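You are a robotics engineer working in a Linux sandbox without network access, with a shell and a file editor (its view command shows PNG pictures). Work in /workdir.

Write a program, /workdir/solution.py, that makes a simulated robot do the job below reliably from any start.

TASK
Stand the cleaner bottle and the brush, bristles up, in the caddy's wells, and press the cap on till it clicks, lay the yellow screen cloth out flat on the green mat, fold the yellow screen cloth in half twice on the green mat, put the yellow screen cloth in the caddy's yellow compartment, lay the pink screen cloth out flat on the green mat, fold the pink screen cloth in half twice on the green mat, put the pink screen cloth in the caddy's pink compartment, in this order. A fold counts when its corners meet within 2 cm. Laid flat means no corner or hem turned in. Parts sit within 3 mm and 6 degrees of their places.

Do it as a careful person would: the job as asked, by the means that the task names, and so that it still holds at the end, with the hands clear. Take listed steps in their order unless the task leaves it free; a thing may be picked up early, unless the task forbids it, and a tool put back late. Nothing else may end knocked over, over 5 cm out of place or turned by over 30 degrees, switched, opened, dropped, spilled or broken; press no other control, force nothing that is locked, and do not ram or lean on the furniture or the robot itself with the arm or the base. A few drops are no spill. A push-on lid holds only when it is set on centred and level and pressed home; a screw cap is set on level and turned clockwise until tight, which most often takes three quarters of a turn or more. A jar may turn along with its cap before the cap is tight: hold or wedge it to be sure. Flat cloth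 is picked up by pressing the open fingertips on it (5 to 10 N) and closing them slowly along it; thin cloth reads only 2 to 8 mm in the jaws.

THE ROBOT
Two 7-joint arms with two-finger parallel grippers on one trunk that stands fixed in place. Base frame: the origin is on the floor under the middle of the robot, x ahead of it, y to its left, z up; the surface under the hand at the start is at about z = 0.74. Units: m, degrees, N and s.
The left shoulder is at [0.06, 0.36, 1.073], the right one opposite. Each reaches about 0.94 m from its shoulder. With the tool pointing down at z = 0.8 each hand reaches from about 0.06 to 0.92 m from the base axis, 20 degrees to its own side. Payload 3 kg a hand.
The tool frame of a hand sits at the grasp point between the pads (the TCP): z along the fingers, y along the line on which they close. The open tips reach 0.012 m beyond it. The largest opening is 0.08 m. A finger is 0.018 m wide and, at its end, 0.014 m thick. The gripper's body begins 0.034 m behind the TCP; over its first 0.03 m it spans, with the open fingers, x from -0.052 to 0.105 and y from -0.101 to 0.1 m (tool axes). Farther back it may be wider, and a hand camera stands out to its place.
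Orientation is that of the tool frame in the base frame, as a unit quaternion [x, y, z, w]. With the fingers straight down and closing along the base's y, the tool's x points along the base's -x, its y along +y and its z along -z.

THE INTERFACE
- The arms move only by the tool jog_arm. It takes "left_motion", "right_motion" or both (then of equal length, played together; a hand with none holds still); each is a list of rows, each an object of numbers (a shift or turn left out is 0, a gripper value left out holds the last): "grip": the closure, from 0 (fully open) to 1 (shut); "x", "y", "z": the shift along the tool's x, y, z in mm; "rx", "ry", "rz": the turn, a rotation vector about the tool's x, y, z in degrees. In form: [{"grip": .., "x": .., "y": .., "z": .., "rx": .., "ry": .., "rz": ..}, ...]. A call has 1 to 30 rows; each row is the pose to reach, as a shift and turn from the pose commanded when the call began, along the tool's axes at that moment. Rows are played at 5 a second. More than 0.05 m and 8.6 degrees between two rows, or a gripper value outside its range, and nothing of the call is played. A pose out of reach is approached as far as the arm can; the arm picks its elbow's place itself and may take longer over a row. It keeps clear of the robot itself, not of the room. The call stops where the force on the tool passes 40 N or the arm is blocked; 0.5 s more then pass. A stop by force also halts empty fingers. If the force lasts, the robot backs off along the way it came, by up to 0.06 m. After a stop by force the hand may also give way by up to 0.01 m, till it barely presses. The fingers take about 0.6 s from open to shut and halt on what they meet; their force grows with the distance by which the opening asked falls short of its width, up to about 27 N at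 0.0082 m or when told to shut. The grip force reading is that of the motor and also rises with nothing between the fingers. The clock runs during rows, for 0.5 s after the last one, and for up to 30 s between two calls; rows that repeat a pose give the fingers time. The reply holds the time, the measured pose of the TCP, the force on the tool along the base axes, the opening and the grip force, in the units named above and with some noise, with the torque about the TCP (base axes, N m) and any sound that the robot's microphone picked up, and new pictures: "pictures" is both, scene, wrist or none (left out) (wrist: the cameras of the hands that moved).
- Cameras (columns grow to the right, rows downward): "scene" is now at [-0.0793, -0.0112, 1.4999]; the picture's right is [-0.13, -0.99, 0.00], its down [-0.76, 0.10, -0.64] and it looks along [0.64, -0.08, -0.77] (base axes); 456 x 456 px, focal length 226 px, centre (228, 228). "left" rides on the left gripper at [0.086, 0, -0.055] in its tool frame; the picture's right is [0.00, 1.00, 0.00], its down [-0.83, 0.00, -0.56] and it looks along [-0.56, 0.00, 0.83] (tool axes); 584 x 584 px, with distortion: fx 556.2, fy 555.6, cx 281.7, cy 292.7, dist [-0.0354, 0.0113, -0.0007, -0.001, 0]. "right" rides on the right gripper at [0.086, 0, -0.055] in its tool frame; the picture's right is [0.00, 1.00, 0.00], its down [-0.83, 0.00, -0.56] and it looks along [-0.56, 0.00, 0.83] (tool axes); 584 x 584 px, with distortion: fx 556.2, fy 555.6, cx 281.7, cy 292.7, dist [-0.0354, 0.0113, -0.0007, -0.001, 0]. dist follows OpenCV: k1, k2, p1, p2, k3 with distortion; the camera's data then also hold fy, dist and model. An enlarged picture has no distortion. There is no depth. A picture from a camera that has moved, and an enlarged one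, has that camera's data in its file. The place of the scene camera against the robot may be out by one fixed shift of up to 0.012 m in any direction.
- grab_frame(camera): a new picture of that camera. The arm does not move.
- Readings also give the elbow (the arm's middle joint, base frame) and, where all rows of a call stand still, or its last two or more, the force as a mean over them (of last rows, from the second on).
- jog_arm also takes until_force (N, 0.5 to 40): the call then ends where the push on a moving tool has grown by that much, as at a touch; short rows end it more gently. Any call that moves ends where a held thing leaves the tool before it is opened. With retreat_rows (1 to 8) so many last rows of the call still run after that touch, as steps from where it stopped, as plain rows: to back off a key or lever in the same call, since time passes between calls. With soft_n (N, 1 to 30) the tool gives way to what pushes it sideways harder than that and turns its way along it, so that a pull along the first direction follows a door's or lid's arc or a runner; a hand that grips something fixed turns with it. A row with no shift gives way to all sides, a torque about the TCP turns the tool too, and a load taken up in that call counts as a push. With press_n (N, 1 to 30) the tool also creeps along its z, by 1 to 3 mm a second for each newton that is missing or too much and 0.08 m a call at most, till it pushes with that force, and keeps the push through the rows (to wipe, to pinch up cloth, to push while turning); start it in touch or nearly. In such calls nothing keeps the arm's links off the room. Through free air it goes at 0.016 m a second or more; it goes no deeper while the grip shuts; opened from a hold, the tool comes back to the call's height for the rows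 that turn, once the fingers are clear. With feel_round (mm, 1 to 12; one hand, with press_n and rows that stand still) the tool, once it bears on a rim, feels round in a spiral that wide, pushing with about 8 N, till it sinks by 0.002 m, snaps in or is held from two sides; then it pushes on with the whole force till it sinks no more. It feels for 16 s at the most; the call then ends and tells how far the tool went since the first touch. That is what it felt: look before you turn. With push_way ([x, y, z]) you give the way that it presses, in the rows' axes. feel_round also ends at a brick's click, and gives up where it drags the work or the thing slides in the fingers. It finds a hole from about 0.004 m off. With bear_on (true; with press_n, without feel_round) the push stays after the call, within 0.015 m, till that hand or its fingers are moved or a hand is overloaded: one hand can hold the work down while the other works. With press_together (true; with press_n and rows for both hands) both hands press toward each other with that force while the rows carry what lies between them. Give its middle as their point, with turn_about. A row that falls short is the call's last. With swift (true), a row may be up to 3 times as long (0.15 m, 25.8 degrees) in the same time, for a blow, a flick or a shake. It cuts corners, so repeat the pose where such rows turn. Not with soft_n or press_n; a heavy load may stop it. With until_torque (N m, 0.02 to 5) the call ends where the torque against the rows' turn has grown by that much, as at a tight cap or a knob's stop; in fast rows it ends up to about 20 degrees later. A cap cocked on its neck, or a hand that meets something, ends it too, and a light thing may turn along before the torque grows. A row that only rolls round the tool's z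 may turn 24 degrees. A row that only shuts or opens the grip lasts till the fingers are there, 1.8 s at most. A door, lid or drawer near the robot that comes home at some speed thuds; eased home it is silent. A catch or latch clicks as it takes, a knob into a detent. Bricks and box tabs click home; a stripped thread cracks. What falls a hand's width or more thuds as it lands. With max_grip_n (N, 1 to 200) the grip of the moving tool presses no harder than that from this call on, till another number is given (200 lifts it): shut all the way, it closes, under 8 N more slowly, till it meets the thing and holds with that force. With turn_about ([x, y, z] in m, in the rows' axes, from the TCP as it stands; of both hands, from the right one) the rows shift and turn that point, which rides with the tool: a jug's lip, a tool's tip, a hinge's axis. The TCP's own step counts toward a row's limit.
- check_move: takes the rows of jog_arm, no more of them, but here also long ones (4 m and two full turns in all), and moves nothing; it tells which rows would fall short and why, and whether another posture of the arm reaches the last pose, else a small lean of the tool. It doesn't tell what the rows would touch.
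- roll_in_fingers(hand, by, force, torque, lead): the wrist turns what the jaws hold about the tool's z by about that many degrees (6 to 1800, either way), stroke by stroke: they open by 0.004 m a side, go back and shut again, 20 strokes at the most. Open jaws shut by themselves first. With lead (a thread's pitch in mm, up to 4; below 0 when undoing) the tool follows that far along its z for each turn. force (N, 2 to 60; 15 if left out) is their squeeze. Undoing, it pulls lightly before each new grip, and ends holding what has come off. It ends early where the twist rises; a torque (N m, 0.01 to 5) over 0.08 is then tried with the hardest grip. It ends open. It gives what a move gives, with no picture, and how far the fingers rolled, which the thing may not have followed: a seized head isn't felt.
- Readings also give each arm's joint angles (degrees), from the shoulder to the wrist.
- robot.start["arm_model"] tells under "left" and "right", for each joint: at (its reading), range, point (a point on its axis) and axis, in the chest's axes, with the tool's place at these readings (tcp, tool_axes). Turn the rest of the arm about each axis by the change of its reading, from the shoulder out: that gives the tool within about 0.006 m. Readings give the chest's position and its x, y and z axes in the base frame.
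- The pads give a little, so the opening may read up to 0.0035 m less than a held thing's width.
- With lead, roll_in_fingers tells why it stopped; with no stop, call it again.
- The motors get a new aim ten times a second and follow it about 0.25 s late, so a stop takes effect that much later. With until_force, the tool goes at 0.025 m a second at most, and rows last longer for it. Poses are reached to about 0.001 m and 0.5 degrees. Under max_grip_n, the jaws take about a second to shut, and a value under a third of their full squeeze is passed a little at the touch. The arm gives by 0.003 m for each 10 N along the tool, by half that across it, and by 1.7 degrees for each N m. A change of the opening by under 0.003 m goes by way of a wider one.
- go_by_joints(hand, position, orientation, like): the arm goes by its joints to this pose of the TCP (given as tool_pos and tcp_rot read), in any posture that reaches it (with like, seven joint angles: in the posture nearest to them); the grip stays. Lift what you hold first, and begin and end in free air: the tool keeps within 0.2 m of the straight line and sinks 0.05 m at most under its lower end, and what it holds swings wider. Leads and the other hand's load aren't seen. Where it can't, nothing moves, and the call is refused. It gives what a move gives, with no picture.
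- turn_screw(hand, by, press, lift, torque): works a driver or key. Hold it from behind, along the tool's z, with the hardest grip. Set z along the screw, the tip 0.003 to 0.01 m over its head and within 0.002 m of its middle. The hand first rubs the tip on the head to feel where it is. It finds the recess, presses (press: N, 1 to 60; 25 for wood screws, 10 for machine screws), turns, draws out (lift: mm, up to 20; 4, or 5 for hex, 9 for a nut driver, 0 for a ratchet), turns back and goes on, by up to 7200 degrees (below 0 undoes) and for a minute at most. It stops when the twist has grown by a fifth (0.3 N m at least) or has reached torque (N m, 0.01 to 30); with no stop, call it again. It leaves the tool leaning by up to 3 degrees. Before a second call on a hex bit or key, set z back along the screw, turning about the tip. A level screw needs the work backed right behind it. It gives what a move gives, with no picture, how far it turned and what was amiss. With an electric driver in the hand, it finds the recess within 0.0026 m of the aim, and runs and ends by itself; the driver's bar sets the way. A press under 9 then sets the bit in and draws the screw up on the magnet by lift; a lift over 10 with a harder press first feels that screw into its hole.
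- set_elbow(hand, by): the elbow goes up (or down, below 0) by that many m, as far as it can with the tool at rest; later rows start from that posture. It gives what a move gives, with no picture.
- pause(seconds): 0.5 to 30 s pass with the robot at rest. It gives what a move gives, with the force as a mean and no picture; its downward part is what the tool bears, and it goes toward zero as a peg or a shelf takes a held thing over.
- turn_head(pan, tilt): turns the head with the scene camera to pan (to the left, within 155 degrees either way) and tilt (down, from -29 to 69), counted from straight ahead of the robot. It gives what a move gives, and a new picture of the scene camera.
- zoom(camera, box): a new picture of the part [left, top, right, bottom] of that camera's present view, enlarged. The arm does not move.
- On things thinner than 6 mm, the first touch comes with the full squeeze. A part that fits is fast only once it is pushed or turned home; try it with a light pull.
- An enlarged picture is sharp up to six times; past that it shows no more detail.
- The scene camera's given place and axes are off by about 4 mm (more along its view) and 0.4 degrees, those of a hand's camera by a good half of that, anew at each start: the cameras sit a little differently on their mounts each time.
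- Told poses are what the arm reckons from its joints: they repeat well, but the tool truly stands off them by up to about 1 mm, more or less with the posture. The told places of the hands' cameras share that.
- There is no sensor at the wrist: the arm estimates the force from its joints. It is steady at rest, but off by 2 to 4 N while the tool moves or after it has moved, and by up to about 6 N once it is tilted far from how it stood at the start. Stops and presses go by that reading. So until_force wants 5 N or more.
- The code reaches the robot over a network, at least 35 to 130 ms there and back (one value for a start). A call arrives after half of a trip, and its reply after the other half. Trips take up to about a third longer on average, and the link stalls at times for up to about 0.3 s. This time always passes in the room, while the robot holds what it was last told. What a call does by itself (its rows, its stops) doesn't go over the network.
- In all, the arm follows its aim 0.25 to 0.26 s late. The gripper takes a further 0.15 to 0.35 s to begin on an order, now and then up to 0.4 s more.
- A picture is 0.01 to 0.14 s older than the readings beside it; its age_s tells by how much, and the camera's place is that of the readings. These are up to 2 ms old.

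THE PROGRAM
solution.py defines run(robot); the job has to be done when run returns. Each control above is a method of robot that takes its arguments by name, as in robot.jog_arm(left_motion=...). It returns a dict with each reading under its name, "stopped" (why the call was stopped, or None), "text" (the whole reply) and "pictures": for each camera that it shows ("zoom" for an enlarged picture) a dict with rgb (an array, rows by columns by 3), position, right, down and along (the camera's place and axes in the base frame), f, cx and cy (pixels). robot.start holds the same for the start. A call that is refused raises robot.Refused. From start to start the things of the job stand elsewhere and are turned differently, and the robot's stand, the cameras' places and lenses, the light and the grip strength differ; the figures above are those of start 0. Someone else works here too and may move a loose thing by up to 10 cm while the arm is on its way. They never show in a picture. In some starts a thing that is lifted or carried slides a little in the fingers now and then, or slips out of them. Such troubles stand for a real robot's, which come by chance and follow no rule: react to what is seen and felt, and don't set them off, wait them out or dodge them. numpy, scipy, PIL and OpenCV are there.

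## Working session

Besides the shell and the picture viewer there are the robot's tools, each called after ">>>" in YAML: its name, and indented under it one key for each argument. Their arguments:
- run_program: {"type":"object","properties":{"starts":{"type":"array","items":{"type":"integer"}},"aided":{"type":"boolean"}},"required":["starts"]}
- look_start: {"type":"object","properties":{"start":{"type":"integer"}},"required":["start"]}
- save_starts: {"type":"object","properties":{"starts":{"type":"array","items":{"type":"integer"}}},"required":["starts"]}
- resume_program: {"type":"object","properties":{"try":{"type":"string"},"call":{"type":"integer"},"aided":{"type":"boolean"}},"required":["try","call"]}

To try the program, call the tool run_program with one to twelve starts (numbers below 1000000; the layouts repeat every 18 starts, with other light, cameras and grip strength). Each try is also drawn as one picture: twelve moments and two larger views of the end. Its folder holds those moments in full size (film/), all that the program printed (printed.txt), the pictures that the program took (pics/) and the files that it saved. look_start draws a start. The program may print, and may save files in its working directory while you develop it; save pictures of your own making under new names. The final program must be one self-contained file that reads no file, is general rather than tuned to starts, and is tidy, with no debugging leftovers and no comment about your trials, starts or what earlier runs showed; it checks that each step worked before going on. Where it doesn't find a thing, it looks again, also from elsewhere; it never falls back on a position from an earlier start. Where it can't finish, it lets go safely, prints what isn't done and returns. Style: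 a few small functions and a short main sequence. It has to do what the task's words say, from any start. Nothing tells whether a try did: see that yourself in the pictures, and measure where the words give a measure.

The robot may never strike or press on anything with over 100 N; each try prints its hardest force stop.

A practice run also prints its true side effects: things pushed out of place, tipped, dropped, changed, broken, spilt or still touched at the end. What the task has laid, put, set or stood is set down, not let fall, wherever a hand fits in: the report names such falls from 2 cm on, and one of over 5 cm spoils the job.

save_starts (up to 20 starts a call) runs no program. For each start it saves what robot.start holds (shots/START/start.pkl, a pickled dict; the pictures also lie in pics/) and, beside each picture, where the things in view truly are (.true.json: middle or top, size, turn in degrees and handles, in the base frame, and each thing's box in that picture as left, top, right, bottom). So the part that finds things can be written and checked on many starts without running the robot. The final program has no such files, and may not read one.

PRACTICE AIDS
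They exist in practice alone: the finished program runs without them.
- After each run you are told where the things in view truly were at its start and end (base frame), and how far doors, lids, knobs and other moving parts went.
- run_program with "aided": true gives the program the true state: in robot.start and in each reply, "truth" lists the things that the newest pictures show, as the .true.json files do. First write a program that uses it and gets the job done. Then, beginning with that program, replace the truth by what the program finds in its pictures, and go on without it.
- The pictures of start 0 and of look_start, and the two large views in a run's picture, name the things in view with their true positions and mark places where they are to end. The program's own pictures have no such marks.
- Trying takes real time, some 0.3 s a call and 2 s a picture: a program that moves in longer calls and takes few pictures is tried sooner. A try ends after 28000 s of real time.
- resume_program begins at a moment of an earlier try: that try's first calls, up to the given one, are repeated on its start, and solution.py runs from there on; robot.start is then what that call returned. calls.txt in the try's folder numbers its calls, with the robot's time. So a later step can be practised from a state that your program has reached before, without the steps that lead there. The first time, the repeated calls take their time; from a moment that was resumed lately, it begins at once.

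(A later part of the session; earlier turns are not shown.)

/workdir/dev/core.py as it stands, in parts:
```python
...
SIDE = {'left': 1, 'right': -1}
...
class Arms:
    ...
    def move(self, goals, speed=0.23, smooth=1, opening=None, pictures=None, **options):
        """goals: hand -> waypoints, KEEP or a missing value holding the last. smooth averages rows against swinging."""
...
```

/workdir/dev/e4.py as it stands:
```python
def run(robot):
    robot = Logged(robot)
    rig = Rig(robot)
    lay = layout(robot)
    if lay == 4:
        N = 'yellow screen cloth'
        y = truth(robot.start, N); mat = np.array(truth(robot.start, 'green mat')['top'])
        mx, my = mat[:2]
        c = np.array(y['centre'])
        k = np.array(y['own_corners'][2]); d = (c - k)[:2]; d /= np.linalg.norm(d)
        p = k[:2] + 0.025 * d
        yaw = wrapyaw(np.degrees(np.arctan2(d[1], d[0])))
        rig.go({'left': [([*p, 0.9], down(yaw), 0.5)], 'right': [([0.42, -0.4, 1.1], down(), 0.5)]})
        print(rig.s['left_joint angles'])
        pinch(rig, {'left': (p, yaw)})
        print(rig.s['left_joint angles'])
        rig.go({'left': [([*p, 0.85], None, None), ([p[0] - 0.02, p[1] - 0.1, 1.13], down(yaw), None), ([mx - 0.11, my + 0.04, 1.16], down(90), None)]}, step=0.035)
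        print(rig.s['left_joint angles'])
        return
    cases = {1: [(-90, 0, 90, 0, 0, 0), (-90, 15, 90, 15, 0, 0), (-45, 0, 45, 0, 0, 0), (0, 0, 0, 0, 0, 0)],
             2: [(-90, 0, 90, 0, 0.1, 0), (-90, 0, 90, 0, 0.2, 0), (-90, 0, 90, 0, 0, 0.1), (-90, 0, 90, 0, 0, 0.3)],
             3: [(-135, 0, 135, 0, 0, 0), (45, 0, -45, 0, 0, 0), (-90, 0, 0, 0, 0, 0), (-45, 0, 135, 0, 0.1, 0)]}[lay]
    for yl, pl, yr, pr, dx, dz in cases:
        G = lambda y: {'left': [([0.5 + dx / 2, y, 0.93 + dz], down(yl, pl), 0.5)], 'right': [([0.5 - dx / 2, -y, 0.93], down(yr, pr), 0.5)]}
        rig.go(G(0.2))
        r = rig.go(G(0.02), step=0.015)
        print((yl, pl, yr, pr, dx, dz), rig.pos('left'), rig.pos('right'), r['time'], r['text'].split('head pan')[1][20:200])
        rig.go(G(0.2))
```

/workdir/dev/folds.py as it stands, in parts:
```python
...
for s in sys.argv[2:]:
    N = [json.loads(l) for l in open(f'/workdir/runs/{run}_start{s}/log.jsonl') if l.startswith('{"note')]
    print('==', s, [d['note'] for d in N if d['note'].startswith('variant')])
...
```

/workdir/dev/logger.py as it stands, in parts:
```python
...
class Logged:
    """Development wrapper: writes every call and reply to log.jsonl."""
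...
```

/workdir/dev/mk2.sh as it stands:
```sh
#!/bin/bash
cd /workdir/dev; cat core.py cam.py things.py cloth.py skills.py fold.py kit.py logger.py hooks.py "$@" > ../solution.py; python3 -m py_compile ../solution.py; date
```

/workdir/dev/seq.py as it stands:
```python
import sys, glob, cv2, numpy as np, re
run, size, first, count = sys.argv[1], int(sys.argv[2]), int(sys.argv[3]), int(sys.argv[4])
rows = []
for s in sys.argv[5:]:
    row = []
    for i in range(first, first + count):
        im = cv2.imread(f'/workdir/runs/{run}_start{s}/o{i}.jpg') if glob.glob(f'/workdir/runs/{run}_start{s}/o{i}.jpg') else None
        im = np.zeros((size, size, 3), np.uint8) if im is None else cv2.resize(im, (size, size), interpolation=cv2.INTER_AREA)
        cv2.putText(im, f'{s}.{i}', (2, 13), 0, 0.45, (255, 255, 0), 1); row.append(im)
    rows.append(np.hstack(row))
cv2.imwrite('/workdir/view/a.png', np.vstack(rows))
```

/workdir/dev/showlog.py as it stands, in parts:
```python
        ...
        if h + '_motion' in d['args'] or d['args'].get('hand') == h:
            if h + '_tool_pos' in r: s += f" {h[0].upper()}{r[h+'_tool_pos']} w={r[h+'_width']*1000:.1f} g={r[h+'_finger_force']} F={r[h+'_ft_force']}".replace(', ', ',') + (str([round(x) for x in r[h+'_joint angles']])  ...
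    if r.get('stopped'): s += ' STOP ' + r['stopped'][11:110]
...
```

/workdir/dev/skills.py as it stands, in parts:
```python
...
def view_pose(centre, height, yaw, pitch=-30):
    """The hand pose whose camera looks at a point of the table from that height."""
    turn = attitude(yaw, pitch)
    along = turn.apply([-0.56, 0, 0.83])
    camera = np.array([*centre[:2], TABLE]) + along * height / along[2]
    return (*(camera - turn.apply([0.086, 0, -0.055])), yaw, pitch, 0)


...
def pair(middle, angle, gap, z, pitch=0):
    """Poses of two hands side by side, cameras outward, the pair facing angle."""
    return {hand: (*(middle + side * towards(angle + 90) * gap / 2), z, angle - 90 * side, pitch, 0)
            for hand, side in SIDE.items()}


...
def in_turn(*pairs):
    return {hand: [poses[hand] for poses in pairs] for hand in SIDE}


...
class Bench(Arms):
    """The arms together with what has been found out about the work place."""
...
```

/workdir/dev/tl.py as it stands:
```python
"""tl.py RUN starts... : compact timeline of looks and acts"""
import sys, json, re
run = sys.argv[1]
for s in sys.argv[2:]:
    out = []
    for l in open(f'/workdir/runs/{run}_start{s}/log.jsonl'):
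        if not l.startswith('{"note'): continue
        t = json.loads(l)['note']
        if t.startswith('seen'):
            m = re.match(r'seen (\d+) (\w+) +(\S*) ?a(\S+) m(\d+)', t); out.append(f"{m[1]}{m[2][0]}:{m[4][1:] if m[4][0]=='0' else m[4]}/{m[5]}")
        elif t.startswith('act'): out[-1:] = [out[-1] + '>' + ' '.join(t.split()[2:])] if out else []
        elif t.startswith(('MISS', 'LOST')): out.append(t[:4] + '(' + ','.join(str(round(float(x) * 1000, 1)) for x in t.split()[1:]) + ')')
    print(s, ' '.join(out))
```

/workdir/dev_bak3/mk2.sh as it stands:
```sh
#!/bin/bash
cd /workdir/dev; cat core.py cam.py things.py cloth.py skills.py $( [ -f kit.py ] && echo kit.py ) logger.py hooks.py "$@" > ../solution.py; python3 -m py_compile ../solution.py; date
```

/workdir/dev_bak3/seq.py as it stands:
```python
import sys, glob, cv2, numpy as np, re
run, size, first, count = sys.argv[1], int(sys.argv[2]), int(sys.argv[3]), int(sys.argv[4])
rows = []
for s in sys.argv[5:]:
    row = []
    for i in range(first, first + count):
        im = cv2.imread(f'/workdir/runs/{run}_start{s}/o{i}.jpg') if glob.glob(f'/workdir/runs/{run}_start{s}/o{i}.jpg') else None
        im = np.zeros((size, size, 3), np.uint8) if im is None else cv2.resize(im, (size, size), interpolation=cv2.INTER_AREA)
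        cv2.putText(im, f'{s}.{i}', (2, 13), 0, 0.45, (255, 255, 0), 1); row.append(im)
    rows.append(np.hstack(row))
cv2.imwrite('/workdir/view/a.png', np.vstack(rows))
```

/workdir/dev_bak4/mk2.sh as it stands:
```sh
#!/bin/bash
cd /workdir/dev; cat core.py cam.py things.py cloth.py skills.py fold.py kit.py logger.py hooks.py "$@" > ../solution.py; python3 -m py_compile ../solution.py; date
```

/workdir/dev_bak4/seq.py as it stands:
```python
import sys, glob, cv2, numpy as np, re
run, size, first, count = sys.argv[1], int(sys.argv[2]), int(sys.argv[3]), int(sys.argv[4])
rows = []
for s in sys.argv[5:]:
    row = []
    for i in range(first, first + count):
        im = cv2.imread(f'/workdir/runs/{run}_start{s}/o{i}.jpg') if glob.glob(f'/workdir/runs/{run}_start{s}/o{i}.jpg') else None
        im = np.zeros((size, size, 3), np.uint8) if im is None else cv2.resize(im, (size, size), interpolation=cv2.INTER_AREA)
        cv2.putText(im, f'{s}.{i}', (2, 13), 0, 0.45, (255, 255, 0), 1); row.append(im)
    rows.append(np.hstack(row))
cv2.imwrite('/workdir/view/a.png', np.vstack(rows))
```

View /workdir/view/a.png

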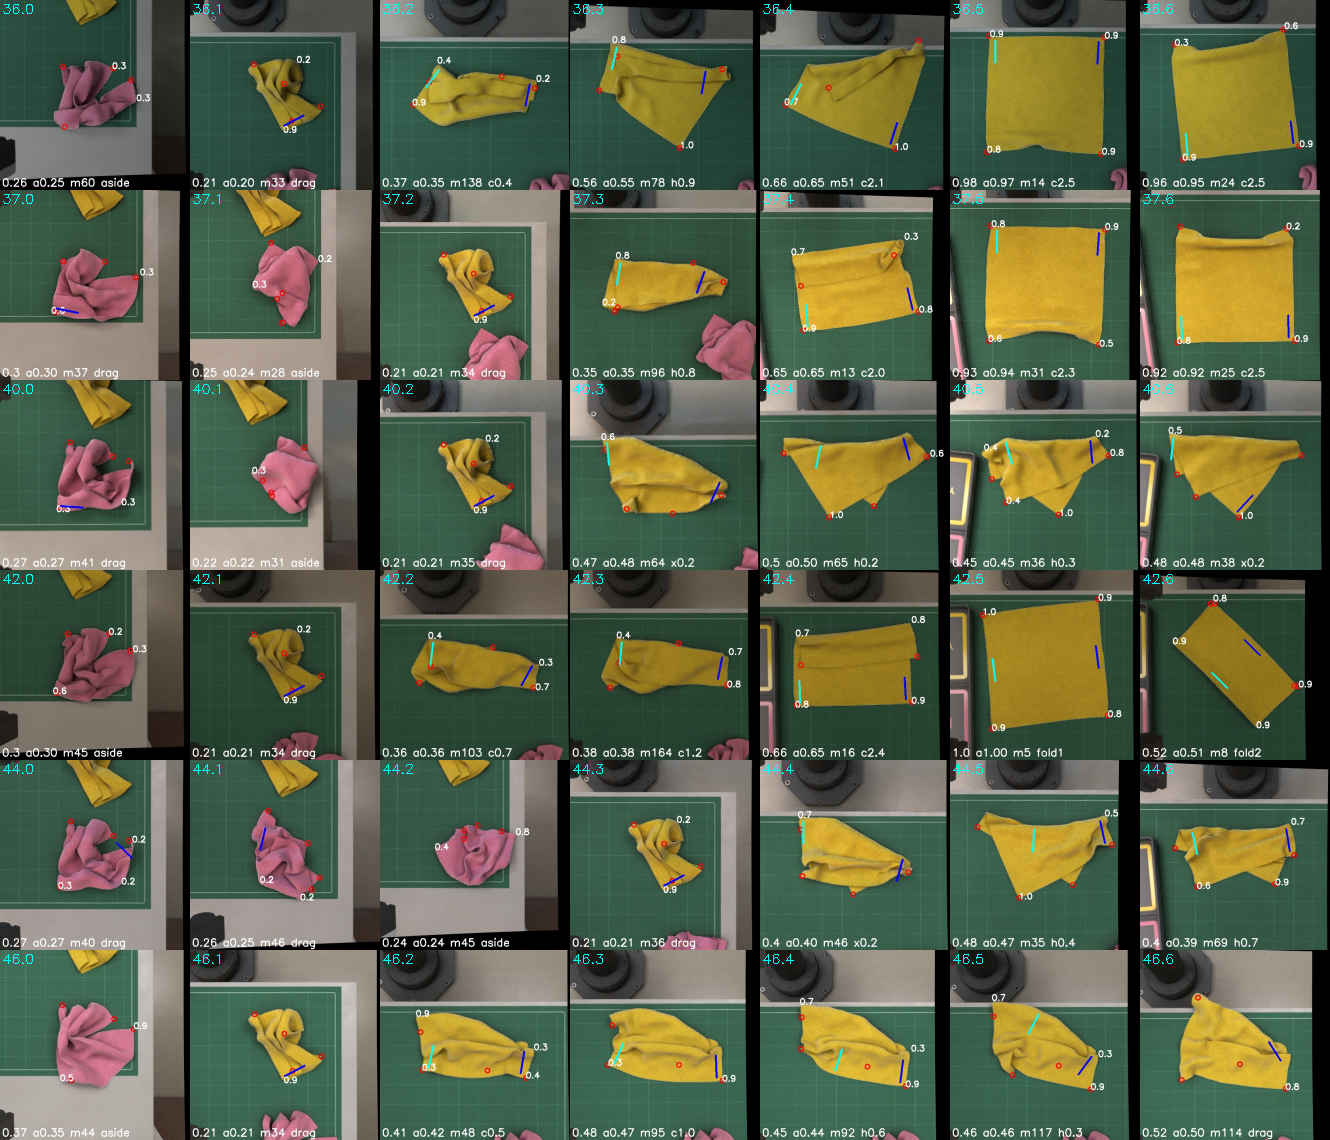

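```bash
cd /workdir; python3 dev/tl.py 039 36 37 38 39 40 41 42 43 44 45 46 47; python3 dev/seq.py 039 190 7 7 38 39 40 41 44 46
```

```text
36 0p:.25/60>aside 1y:.20/33>drag 2y:.35/138>c0.4 3y:.55/78>h0.9 4y:.65/51>c2.1 5y:.97/14>c2.5 6y:.95/24>c2.5 7y:.99/5>fold1 8y:.51/4>fold2 9y:.26/6>stow 10y:.26/6>stow 11y:.26/6>stow 12y:.26/6> 13y:.26/7>h0.3 14y:.26/16>h0.4 15y:.28/36>drag MISS(0.0) 16y:.31/47>drag MISS(55.9) 17y:.31/44>drag 18y:.19/20>drag 19y:.24/27>drag MISS(0.0) 20y:.26/19>drag MISS(55.9) 21y:.27/41>drag MISS(55.9) 22y:.26/36>drag 23y:.30/29>drag MISS(55.9) 24y:.28/37>drag MISS(55.9)
37 0p:.30/37>drag 1p:.24/28>aside 2y:.21/34>drag 3y:.35/96>h0.8 4y:.65/13>c2.0 5y:.94/31>c2.3 6y:.92/25>c2.5 7y:.95/30>c2.6 8y:.96/28>c2.4 9y:.99/22>c2.4 10y:.95/30>c2.5 MISS(0.0,2.6) 11y:.96/28>c2.5 12y:.96/25>c2.3 13y:.95/21>c2.6
38 0p:.34/37>drag 1p:.22/22>aside 2y:.20/34>drag 3y:.30/46>drag 4y:.39/46>h0.4 5y:.58/55>c0.9 6y:.86/8>c1.5 7y:.85/6>c1.6 8y:.80/17>c1.5 9y:.81/16>h0.9 10y:.79/7>drag 11y:.36/57>h0.6 12y:.53/39>c1.3 13y:.87/4>c1.2
39 0p:.27/41>drag 1p:.21/47>aside 2y:.21/36>drag 3y:.36/72>x0.1 4y:.59/79>c1.1 5y:.87/21>c1.8 6y:.80/32>c1.7 7y:.79/17>h1.0 8y:.82/12>c2.2 9y:.99/9>fold1 10y:.51/6>fold2 11y:.27/28> 12y:.27/27>drag 13y:.38/50>drag 14y:.28/25>drag 15y:.48/43>x0.2 16y:.68/59>c2.2 17y:.96/26>c2.4 18y:1.00/3>fold1 19y:.51/5>fold2 MISS(0.0,0.0) 20y:.52/5>fold2 MISS(0.0,0.0) 21y:.52/5>end
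40 0p:.27/41>drag 1p:.22/31>aside 2y:.21/35>drag 3y:.48/64>x0.2 4y:.50/65>h0.2 5y:.45/36>h0.3 6y:.48/38>x0.2 7y:.78/5>c2.5 8y:1.01/4>fold1 9y:.52/8>fold2 MISS(13.7,4.2) 10y:.51/11>fold2 MISS(3.0,3.8) 11y:.47/15> 12y:.47/16>c1.8 13y:.52/20>c1.5 14y:.52/51>h1.0 MISS(0.0,2.9) 15y:.53/80>h1.0 16y:.39/31>h0.8 17y:.53/25>c0.6 MISS(0.0,2.7) 18y:.55/20>h0.6 19y:.61/17>c2.0 MISS(0.2,2.7) 20y:.62/12>c2.3 21y:1.01/8>fold1 22y:.52/8>fold2 23y:.26/7>stow 24y:.26/7>stow 25y:.27/7>end
41 0p:.28/40>drag 1p:.21/29>drag 2p:.23/29>aside 3y:.21/34>drag 4y:.40/44>x0.2 5y:.47/27>h0.4 6y:.49/35>h0.2 7y:.67/31>c2.2 8y:.61/85>h1.0 9y:.60/32>c1.1 10y:.86/27>c2.4 11y:.83/28>c1.6 12y:.84/31>h0.9 13y:.83/28>c2.5 14y:.81/24>drag
42 0p:.30/45>aside 1y:.21/34>drag 2y:.36/103>c0.7 MISS(0.0,2.6) 3y:.38/164>c1.2 4y:.65/16>c2.4 5y:1.00/5>fold1 6y:.51/8>fold2 7y:.27/8>stow 8y:.29/5>stowed 9p:.30/46>drag 10p:.40/87>x0.1 11p:.50/53>h0.8 12p:.49/19>h0.5 13p:.56/42>c1.8 14p:.92/21>c2.3 15p:.98/7>fold1 16p:.51/6>fold2 MISS(79.8,79.8) 17p:.51/7>fold2 18p:.26/6>stow
43 0p:.37/65>drag 1p:.22/34>aside 2y:.21/34>drag 3y:.36/84>c0.9 4y:.40/23>c1.3 5y:.76/31>h0.7 6y:.99/6>fold1 7y:.51/6>fold2 8y:.26/16> 9y:.26/16>h0.1 10y:.13/59>drag MISS(56.1) 11y:.17/28>drag MISS(56.1) 12y:.24/24>drag 13y:.39/77>x0.1 14y:.62/30>h0.7 15y:.92/20>c2.3 16y:.95/22>c2.5 17y:.98/12>fold1 18y:.50/8>fold2 MISS(15.2,4.0) 19y:.49/15>end
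44 0p:.27/40>drag 1p:.25/46>drag 2p:.24/45>aside 3y:.21/36>drag 4y:.40/46>x0.2 5y:.47/35>h0.4 6y:.39/69>h0.7 7y:.50/90>h0.9 8y:.52/33>c1.0 MISS(55.6,56.0) 9y:.51/31>c1.2 MISS(69.6,69.9) 10y:.51/34>h0.9 MISS(55.6,56.0) 11y:.51/31>h0.9 MISS(69.6,69.9) 12y:.51/26>drag MISS(55.6) 13y:.51/32>drag MISS(55.6) 14y:.51/33>drag MISS(55.6)
45 0p:.27/41>drag 1p:.19/62>aside 2y:.21/33>drag 3y:.45/22>c0.6 4y:.98/8>fold1 5y:.50/6>fold2 6y:.27/26> 7y:.27/25>h0.2 8y:.28/26>drag 9y:.36/28>x0.1 10y:.70/47>c2.7 11y:.93/26>c2.4 12y:.94/24>c2.6 13y:.93/24>c2.5 14y:.92/26>c2.5 15y:1.00/3>fold1 16y:.51/6>fold2 MISS(3.5,1.8) 17y:.49/17>end
46 0p:.35/44>aside 1y:.21/34>drag 2y:.42/48>c0.5 MISS(0.0,2.8) 3y:.47/95>c1.0 MISS(0.0,4.8) 4y:.44/92>h0.6 MISS(0.0,2.3) 5y:.46/117>h0.3 MISS(0.0,3.5) 6y:.50/114>drag 7y:.36/44>h0.2 MISS(10.3,0.0) 8y:.37/43>h0.2 9y:.58/93>c2.3 10y:.98/9>fold1 11y:.51/5>fold2 12y:.27/17> 13y:.27/17>h0.3 14y:.23/17>drag 15y:.22/24>drag 16y:.39/25>h0.4 17y:.28/34>h0.6 18y:.93/27>c2.1 19y:.95/20>c1.6 20y:.99/6>fold1 21y:.51/14>end
47 0p:.30/67>aside 1y:.21/34>drag 2y:.36/138>c0.8 3y:.58/43>h0.8 4y:.61/36>h1.0 MISS(2.6,0.0) 5y:.63/34>h0.9 6y:.98/15>c1.8 7y:1.00/5>fold1 8y:.50/10>fold2 MISS(13.9,4.3) 9y:.51/5>fold2 MISS(2.6,3.6) 10y:.47/22> 11y:.47/21>c1.8 12y:.51/10>c2.0 13y:.57/39>h0.9 14y:.62/73>h0.6 15y:.70/33>h0.9 16y:.89/16>c2.3 17y:.91/20>c2.1 18y:.93/26>c2.3 19y:.92/22>c2.5 MISS(2.6,0.0) 20y:.96/16>c0.9 21y:.96/22>c1.4 22y:1.01/3>fold1 23y:.52/7>fold2 MISS(14.9,4.3) 24y:.51/4>fold2 MISS(1.9,3.1) 25y:.46/7>end
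```

View /workdir/view/a.png

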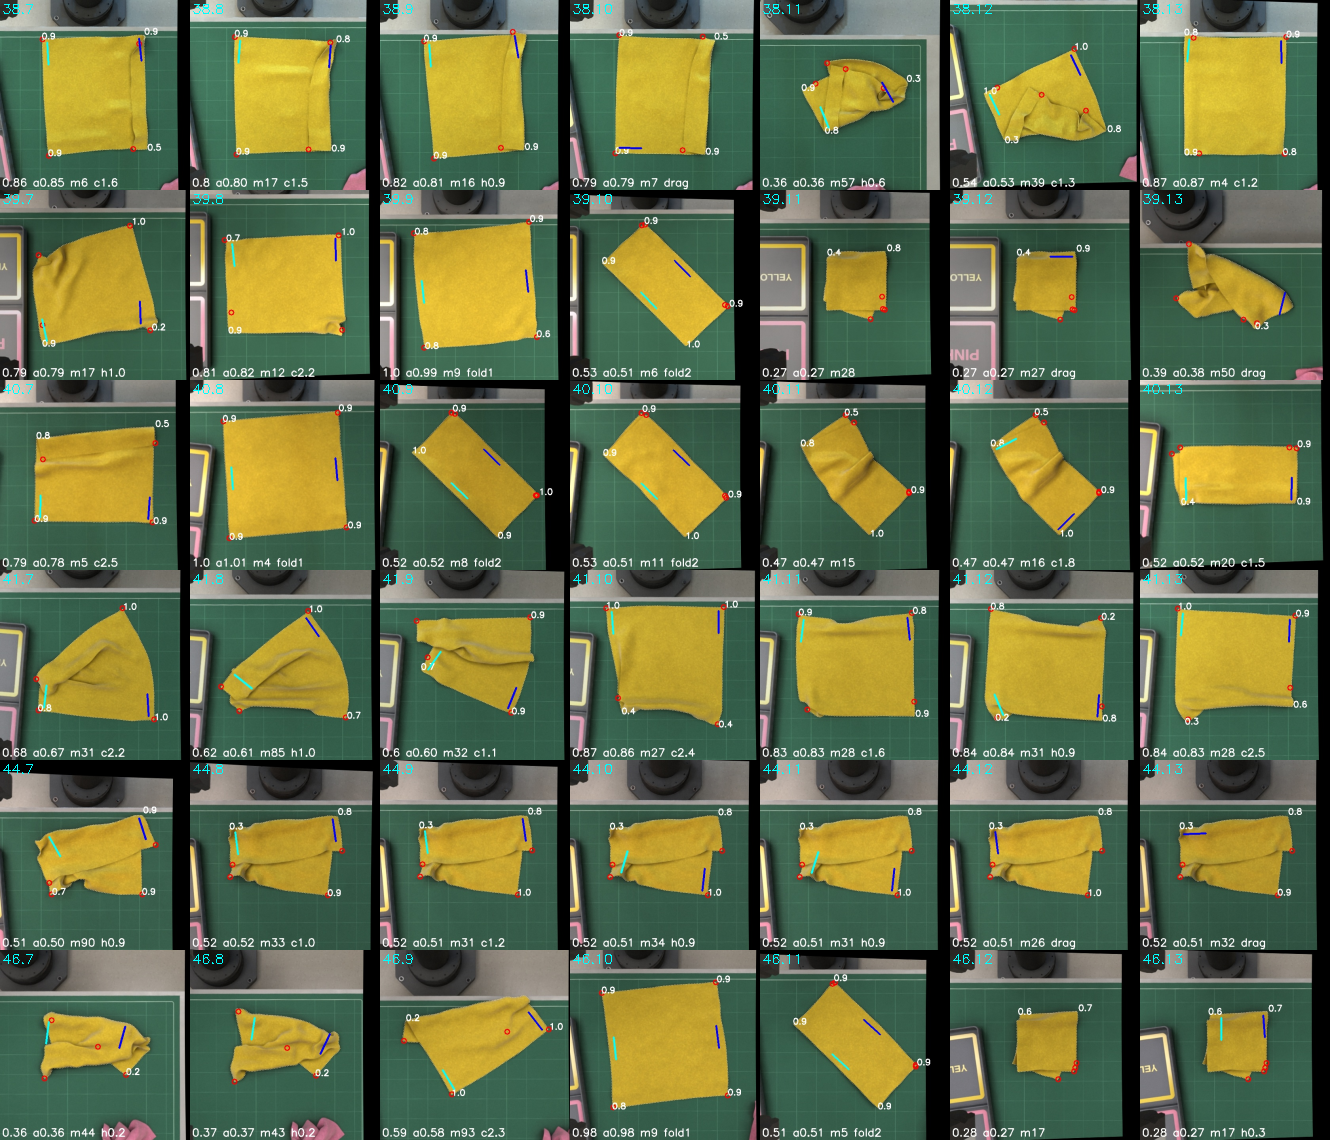

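```bash
cd /workdir; cat > dev/post.py <<'EOF'
"""post.py RUN starts... : where arms flip or fall short"""
import sys, json, re, numpy as np
run = sys.argv[1]
for s in sys.argv[2:]:
    bad = {'left': False, 'right': False}; prev = None; out = []; short = []
    for l in open(f'/workdir/runs/{run}_start{s}/log.jsonl'):
        d = json.loads(l)
        if 'reply' not in d or 'left_joint angles' not in d['reply']: continue
        r = d['reply']
        for h in bad:
            j = r[h + '_joint angles']; b = abs(j[0]) > 85 or abs(j[2]) > 85
            if b and not bad[h] and prev:
                out.append(f"{d['n']}{h[0]} {np.round(prev[h + '_tool_pos'], 2).tolist()}>{np.round(r[h + '_tool_pos'], 2).tolist()} {np.round(prev[h + '_joint angles'][:3]).astype(int).tolist()}>{np.round(j[:3]).astype(int).tolist()}".replace(', ', ','))
            bad[h] = b
        if re.search('out of reach|short', r['text']): short.append(d['n'])
        if d['call'] == 'go_by_joints': short.append(f"J{d['n']}")
        prev = r
    print(s, '; '.join(out[:int(3)]), len(out), 'short', str(short[:14]).replace(' ', '').replace("'", ''))
EOF
python3 dev/post.py 039 36 37 38 39 40 41 42 43 44 45 46 47; cat dev/mock.py; cat dev/mockall.sh
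```

```text
36 148l [0.38,0.2,1.1]>[0.67,-0.01,0.77] [2,-34,16]>[156,-85,-112]; 148r [0.32,0.11,1.1]>[0.61,-0.09,0.77] [-15,-34,69]>[-112,-49,145] 2 short [41,57,79,101,123,129,135,150,152,153,154,155,156,157]
37 124r [0.45,-0.24,1.03]>[0.43,-0.04,0.82] [-32,-31,47]>[-87,-28,132]; 135r [0.45,-0.24,1.03]>[0.64,-0.03,0.82] [-36,-34,51]>[-113,-50,137]; 147r [0.6,-0.02,0.78]>[0.29,-0.02,1.04] [-5,51,40]>[-76,33,134] 5 short []
38  0 short [38]
39 153r [0.29,-0.06,1.04]>[0.59,-0.06,0.77] [-2,-45,51]>[-111,-46,146]; 211l [0.48,0.17,1.23]>[0.49,0.12,0.82] [-39,-25,62]>[-101,-27,134]; 221l [0.53,0.15,1.23]>[0.48,0.37,0.82] [-68,-36,80]>[-110,-26,118] 4 short [105,266,274]
40 145l [0.29,0.18,1.04]>[0.59,0.18,0.77] [-12,-65,46]>[-110,-46,138]; 156l [0.29,0.18,1.04]>[0.59,0.17,0.77] [-11,-65,46]>[-111,-46,139]; 186l [0.29,0.16,1.04]>[0.59,0.16,0.77] [-8,-61,45]>[-117,-42,146] 4 short [93,250]
41 159l [0.39,0.23,1.04]>[0.69,0.22,0.77] [-27,-46,46]>[-130,-50,145] 1 short [69]
42 132r [0.6,0.05,0.78]>[0.28,-0.09,1.1] [66,52,-33]>[85,-43,-30]; 143l [0.69,0.07,0.78]>[0.41,0.28,1.1] [-20,71,59]>[-96,68,127]; 143r [0.66,-0.08,0.78]>[0.32,0.16,1.1] [50,49,-28]>[92,3,-30] 5 short [96,181,193,207,208,213,214]
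43 124l [0.52,0.06,0.78]>[0.28,-0.0,1.1] [-20,43,44]>[-83,37,145]; 169l [0.41,0.26,0.83]>[0.53,0.08,1.17] [-64,6,75]>[-92,-14,125]; 197l [0.6,0.22,0.78]>[0.29,0.22,1.04] [-34,44,46]>[-110,63,145] 4 short [127,128,129,130,131,132,133,134,135,136,137,138,139,140]
44  0 short [85,97,109,110,111,112,113,114,115,116,117,118,119,120]
45 124l [0.29,0.17,1.04]>[0.59,0.16,0.77] [-3,-58,40]>[-124,-39,153]; 146l [0.29,0.16,1.04]>[0.59,0.16,0.77] [-10,-62,46]>[-113,-45,141]; 168l [0.29,0.16,1.04]>[0.59,0.16,0.77] [-10,-63,46]>[-111,-46,140] 4 short [184]
46 68l [0.46,0.25,1.17]>[0.51,0.42,0.82] [-20,-27,40]>[104,-33,-118]; 87l [0.48,0.27,1.23]>[0.46,0.41,0.82] [66,-20,-34]>[98,-26,-115]; 95l [0.48,0.27,1.17]>[0.49,0.45,0.82] [65,-20,-34]>[100,-29,-119] 9 short [138]
47 81l [0.29,0.15,1.04]>[0.59,0.15,0.77] [-3,-56,43]>[-120,-41,150]; 97r [0.45,-0.33,1.03]>[0.51,-0.1,0.82] [-42,-34,45]>[-101,-32,134]; 152l [0.56,0.16,0.78]>[0.29,0.15,1.04] [-25,40,43]>[-99,52,143] 12 short [106,109,117,120,123,131,134,268,271,277,280,283,289]
"""Kinematic stand-in used only to catch crashes before a real try."""
import sys, os, pickle, numpy as np, cv2, random
from scipy.spatial.transform import Rotation as Rot
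os.makedirs('/tmp/mock', exist_ok=True); os.chdir('/tmp/mock')
S = {}; exec(compile(open('/workdir/solution.py').read(), 'solution.py', 'exec'), S)
class Refused(Exception): pass
class Robot:
    Refused = Refused
    def __init__(s, n, seed):
        s.start = pickle.load(open(f'/workdir/shots/{n}/start.pkl', 'rb')); s.rng = np.random.default_rng(seed)
        import json, glob
        s.start['truth'] = json.load(open(glob.glob(f'/workdir/shots/{n}/**/*scene.true.json', recursive=True)[0]))
        if isinstance(s.start['truth'], dict): s.start['truth'] = [v for v in s.start['truth'].values() if isinstance(v, list)][0]
        s.st = {k: v for k, v in s.start.items() if k != 'pictures'}; s.calls = 0; s.worst = {}
        s.mx, s.my = [t for t in s.start['truth'] if t['name'] == 'green mat'][0]['top'][:2]
    def pic(s, h):
        R = Rot.from_quat(s.st[h + '_tcp_rot']); p = dict(s.start['pictures'][h])
        p.update(position=np.array(s.st[h + '_tool_pos']) + R.apply([.086, 0, -.055]), right=R.apply([0, 1, 0]), down=R.apply([-.829, 0, -.559]), along=R.apply([-.559, 0, .829]))
        late = []; im = np.zeros((584, 584, 3), np.uint8); im[:] = (60, 120, 90)
        B = S['_B'][0] if S['_B'] else None
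        for nm, col, c in (('yellow', (200, 170, 50), (s.mx - .08, s.my + .3)), ('pink', (220, 110, 150), (s.mx + .15, s.my + .48))):
            q = np.array([[-1, -1], [1, -1], [1, 1], [-1, 1]]) * .1475; k = s.rng.integers(4); a = s.rng.normal() * .06
            st, arg = S['_F'].get(nm, (0, 0))
            if B and nm in B.places and (nm == 'yellow' or 'yellow' in S['_IN']): c = B.places[nm]
            if st == 0 and nm == 'pink' and 'yellow' not in S['_IN']: q = q * .4
            elif st == 0:
                if k == 1: q = np.array([q[0], q[1], q[2], q[2] * .6 + q[3] * .4])
                if k == 2: q = q * s.rng.uniform(.3, 1, (4, 2))
                if k == 3: q = q[:3]
            elif st == 1: q = q * (.5, 1); a = arg
            elif st == 2: q = q * .5; a = arg
            if nm in S['_IN']: late.append((col, q, S['in_caddy'](B.caddy, S['COMPARTMENTS'][nm]), np.radians(B.caddy[2]))); continue
            q = q @ np.array([[np.cos(a), np.sin(a)], [-np.sin(a), np.cos(a)]]) + c
            cv2.fillPoly(im, [S['project'](p, np.c_[q, np.full(len(q), .74)]).astype(np.int32)], col)
        c = [t for t in s.start['truth'] if t['name'] == 'cleaning caddy'][0]; cad = np.array([*c['centre'][:2], c['yaw'] + 90])
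        px = lambda q: S['project'](p, np.c_[S['in_caddy'](cad, q), np.full(len(q), .744)]).astype(np.int32)
        cv2.fillPoly(im, [px(S['rectangle']((0, 0), .195, .128))], (130, 130, 130))
        for n, col in (('yellow', (230, 210, 60)), ('pink', (240, 150, 190))):
            cv2.fillPoly(im, [px(S['printed_frame'](n, .005)), px(S['printed_frame'](n, -.005))], col)
        for col, q, c, a in late:
            q = q @ np.array([[np.cos(a), np.sin(a)], [-np.sin(a), np.cos(a)]]) + c
            cv2.fillPoly(im, [S['project'](p, np.c_[q, np.full(len(q), .745)]).astype(np.int32)], col)
        if not hasattr(s, 'parts'): s.parts = {k: S['in_caddy'](cad, q) for k, q in (('BOTTLE', (-.05, 0)), ('BRUSH', (.05, .06)), ('CAP', (-.145, .065)))}
        for k, col in (('CAP', (30, 50, 110)), ('BRUSH', (140, 105, 65)), ('BOTTLE', (50, 130, 210))):
            m = S['painted'](p, S[k], np.r_[s.parts[k], .744], S['UP']); im[m == 2] = col; im[m == 1] = (200, 200, 200)
        p['rgb'] = im
        return p
    def jog_arm(s, pictures=None, **kw):
        s.calls += 1; moved = []
        assert len({len(kw[k]) for k in kw if k.endswith('_motion')}) == 1
        for h in ('left', 'right'):
            rows = kw.get(h + '_motion')
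            if rows is None: continue
            assert 1 <= len(rows) <= 30; moved.append(h)
            p0, R0 = np.array(s.st[h + '_tool_pos']), Rot.from_quat(s.st[h + '_tcp_rot']); lp, lr = np.zeros(3), Rot.identity()
            for r in rows:
                p, q = np.array([r.get(k, 0) for k in 'xyz']) / 1000, Rot.from_rotvec([r.get('r' + k, 0) for k in 'xyz'], degrees=True)
                assert np.isfinite(p).all() and np.linalg.norm(p - lp) <= .05 and np.degrees((lr.inv() * q).magnitude()) <= 8.6, (p - lp, np.degrees((lr.inv() * q).magnitude()))
                lp, lr = p, q
                P_, R_ = p0 + R0.apply(p), R0 * q
                w = P_ - R_.apply([0, 0, .207]) - np.array([.06, .36 * S['SIDE'][h], 1.073]); z_ = R_.apply([0, 0, 1]); d = float(np.hypot(np.linalg.norm(w - z_ * (w @ z_)) - .088, w @ z_))
                f = sys._getframe(1); names = []
                while f: names.append(f.f_code.co_name); f = f.f_back
                fn = [n for n in names if n not in ('call', 'play', 'move')][0]
                if d > s.worst.get((fn, h), (0,))[0]: s.worst[fn, h] = (round(d, 3), P_.round(2).tolist())
                if 'grip' in r: s.st[h + '_width'] = max(.08 * (1 - r['grip']), .004 if s.rng.random() < .97 else 0)
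            s.st[h + '_tool_pos'], s.st[h + '_tcp_rot'] = p0 + R0.apply(lp), (R0 * lr).as_quat()
        if hasattr(s, 'parts') and 'right' in moved:
            tcp = s.st['right_tool_pos']; g = kw['right_motion'][-1].get('grip')
            if g is not None: s.held = next((k for k, q in s.parts.items() if g > .95 and np.linalg.norm(q - tcp[:2]) < .005), None)
            if getattr(s, 'held', None): s.parts[s.held] = tcp[:2].copy(); s.st['right_width'] = S[s.held].grip_width
        s.st['time'] += .2 * len(rows or kw[moved[0] + '_motion']) + .6
        return {**s.st, 'truth': s.start['truth'], 'stopped': None, 'heard': 'snap' if 'feel_round' in kw else None, 'text': '', 'pictures': {h: s.pic(h) for h in moved} if pictures else {}}
S['_B'] = []; S['_F'] = {}; S['_IN'] = set()
_init = S['Bench'].__init__
def init(self, r): _init(self, r); S['_B'][:] = [self]
S['Bench'].__init__ = init
_fold = S['fold']
def fold(bench, name, spots, angles, layers, late=None):
    a = _fold(bench, name, spots, angles, layers, late)
    if a is not None: S['_F'][name] = (layers, np.arctan2(a[1], a[0]))
    return a
S['fold'] = fold
_lay = S['lay_in']
def lay_in(bench, name): _lay(bench, name); S['_IN'].add(name)
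S['lay_in'] = lay_in
for n in map(int, sys.argv[1:]):
    S['_S'].clear(); S['_S']['n'] = 0; S['_F'].clear(); S['_IN'].clear(); S['_B'].clear()
    r = Robot(n, n); S['run'](r); print(n, 'calls', r.calls, 'time', round(r.st['time']), {k: v for k, v in r.worst.items() if v[0] > .713})
cd /workdir; sed 's#/tmp/mock#/tmp/mock2#g' dev/mock.py > /tmp/mock_b.py
python3 dev/mock.py 0 1 2 3 4 5 6 7 8 > /tmp/m1.txt 2>&1 & python3 /tmp/mock_b.py 9 10 11 12 13 14 15 16 17 > /tmp/m2.txt 2>&1; wait; cat /tmp/m1.txt /tmp/m2.txt | grep -v WARN | cut -c1-330
```

```bash
cd /workdir; cp -r dev dev_bak5; cat > dev/p1.py <<'EOF'

def run(robot):
    robot = Logged(robot); bench = Bench(robot)
    def J(tag):
        s = bench.state
        print(tag, round(s['time'], 1), [str(np.round(s[h + '_joint angles']).astype(int).tolist()).replace(' ', '') for h in SIDE], 'SHORT' * ('reach' in s['text']))
    def up():
        for h in SIDE:
            if abs(bench.state[h + '_joint angles'][2]) > 15:
                bench.state = robot.set_elbow(hand=h, by=0.2); J('  up ' + h)
    def go(tag, goals):
        up(); bench.move(goals); J(tag)
    c = np.array([0.55, 0.12])
    go('rest', {'left': [(0.45, 0.35, 1.03, -90, 0, 0)], 'right': [(0.45, -0.24, 1.03, 90, 0, 0)]})
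    go('view', {'left': [view_pose(c - (0, 0.05), 0.52, -90)]})
    go('above', in_turn(pair(np.array([0.66, 0.05]), 0, 0.26, 0.87)))
    go('top', in_turn(pair(np.array([0.29, 0.05]), 0, 0.26, 1.04)))
    go('down', in_turn(pair(np.array([0.59, 0.05]), 0, 0.26, 0.87)))
    go('view', {'left': [view_pose((0.7, -0.05), 0.58, -90)], 'right': [(0.45, -0.4, 1.03, 90, 0, 0)]})
    go('aslant', in_turn(pair(np.array([0.55, 0.1]), 48, 0.118, 0.87, 10)))
    go('aslant', in_turn(pair(np.array([0.55, 0.1]), -48, 0.118, 0.87, 10)))
    go('rest', {'left': [(0.45, 0.35, 1.03, -90, 0, 0)], 'right': [(0.45, -0.24, 1.03, 90, 0, 0)]})
    s = bench.state
    bench.state = robot.go_by_joints(hand='left', position=s['left_tool_pos'], orientation=s['left_tcp_rot'], like=[10, 10, 0, 125, 0, 55, -80]); J('joints')
    print(bench.state['text'][:300])
EOF
dev/mk2.sh p1.py
```

```text
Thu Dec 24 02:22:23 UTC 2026
```

>>> run_program:
  starts: [0]
  aided: true

```text
start 0: the program ran to its end; ended at 33 s after 13 calls; force stops 0; side effects: none; picture: runs/046_start0/film.png
truly, at the start (base frame, m): cleaning caddy middle [0.689, -0.432, 0.758], turned -89.0 degrees; screen cleaner bottle middle [0.639, -0.433, 0.803], turned -89.0 degrees; dusting brush middle [0.738, -0.372, 0.791], turned -89.0 degrees; bottle cap middle [0.543, -0.369, 0.76], turned 91.0 degrees; yellow screen cloth middle [0.539, 0.208, 0.758], its own corners [[0.478, 0.139, 0.741], [0.527, 0.214, 0.741], [0.584, 0.308, 0.741], [0.621, 0.235, 0.753]], 21% lying open; green mat top [0.657, -0.225, 0.74], turned -90.0 degrees; caddy's yellow compartment top [0.591, -0.407, 0.744], turned -89.0 degrees; pink screen cloth middle [0.832, 0.233, 0.762], its own corners [[0.754, 0.172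, 0.772], [0.758, 0.3, 0.741], [0.788, 0.345, 0.754], [0.906, 0.177, 0.754]], 26% lying open; caddy's pink compartment top [0.785, -0.404, 0.744], turned -89.0 degrees; orange t-shirt middle [0.621, -0.696, 0.793], its own corners (two of the hem, then the upper outer ends) [[0.741, -0.676, 0.795], [0.738, -0.741, 0.79], [0.65, -0.767, 0.791], [0.655, -0.625, 0.793]], the middle of its top edge [0.746, -0.697, 0.789], 28% lying open; folded orange t-shirt middle [0.63, -0.703, 0.771], turned -89.0 degrees; folded orange t-shirt middle [0.639, -0.698, 0.75], turned -91.0 degrees
truly, at the end (base frame, m): cleaning caddy middle [0.689, -0.432, 0.758], turned -89.0 degrees; screen cleaner bottle middle [0.639, -0.433, 0.803], turned -89.0 degrees; dusting brush middle [0.738, -0.372, 0.791], turned -89.0 degrees; bottle cap middle [0.543, -0.369, 0.76], turned 91.0 degrees; yellow screen cloth middle [0.539, 0.208, 0.758], its own corners [[0.478, 0.139, 0.741], [0.527, 0.214, 0.741], [0.584, 0.308, 0.741], [0.621, 0.235, 0.753]], 21% lying open; green mat top [0.657, -0.225, 0.74], turned -90.0 degrees; caddy's yellow compartment top [0.591, -0.407, 0.744], turned -89.0 degrees; pink screen cloth middle [0.832, 0.233, 0.762], its own corners [[0.754, 0.172, 0.772], [0.758, 0.3, 0.741], [0.788, 0.345, 0.754], [0.906, 0.177, 0.754]], 26% lying open
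rest 3.1 ['[16,-25,-15,150,-8,55,-83]', '[13,-21,4,148,2,54,-74]'] 
view 5.3 ['[30,15,11,85,-25,101,-49]', '[13,-22,4,148,2,54,-74]'] 
above 8.3 ['[11,29,7,110,-5,42,-70]', '[19,34,7,101,-6,46,-62]'] 
top 10.8 ['[24,-48,14,164,12,64,-62]', '[32,-33,18,154,12,58,-49]'] 
  up right 11.7 ['[24,-48,14,164,12,64,-62]', '[32,-33,18,154,12,58,-49]'] SHORT
down 14.7 ['[11,20,8,125,-5,36,-68]', '[18,25,10,116,-7,39,-58]'] 
view 18.2 ['[35,53,4,26,-22,113,-59]', '[3,-16,0,148,0,48,-87]'] SHORT
aslant 21.9 ['[19,10,8,144,4,16,-20]', '[22,38,16,95,0,50,-102]'] 
  up right 22.8 ['[19,10,8,144,4,16,-20]', '[22,38,16,95,0,50,-102]'] SHORT
aslant 27.5 ['[-30,37,53,117,-28,48,-100]', '[51,24,-7,122,7,24,-4]'] 
  up left 28.8 ['[-13,28,34,118,-10,44,-112]', '[51,24,-7,122,7,24,-4]'] SHORT
rest 31.0 ['[-26,-28,27,151,15,56,-100]', '[34,-23,-16,148,-7,54,-68]'] 
joints 32.7 ['[6,-25,-4,151,-2,54,-86]', '[34,-22,-16,148,-7,54,-67]'] 
time: 32.7
left_tool_pos: [0.4483, 0.3489, 1.0289]
left_tcp_rot: [0.705, 0.71, -0.001, 0.001]
left_ft_force: [-0.8, -0.5, 0.2]
left_wrist_torque: [0.21, -0.12, 0.04]
left_width: 0.0799
left_finger_force: 0.0
left_joint angles: [5.5, -25.1, -3.9, 150.9, -1.8, 54.2, -86.5]
left_elbow: [0.0008, 0.371,
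```

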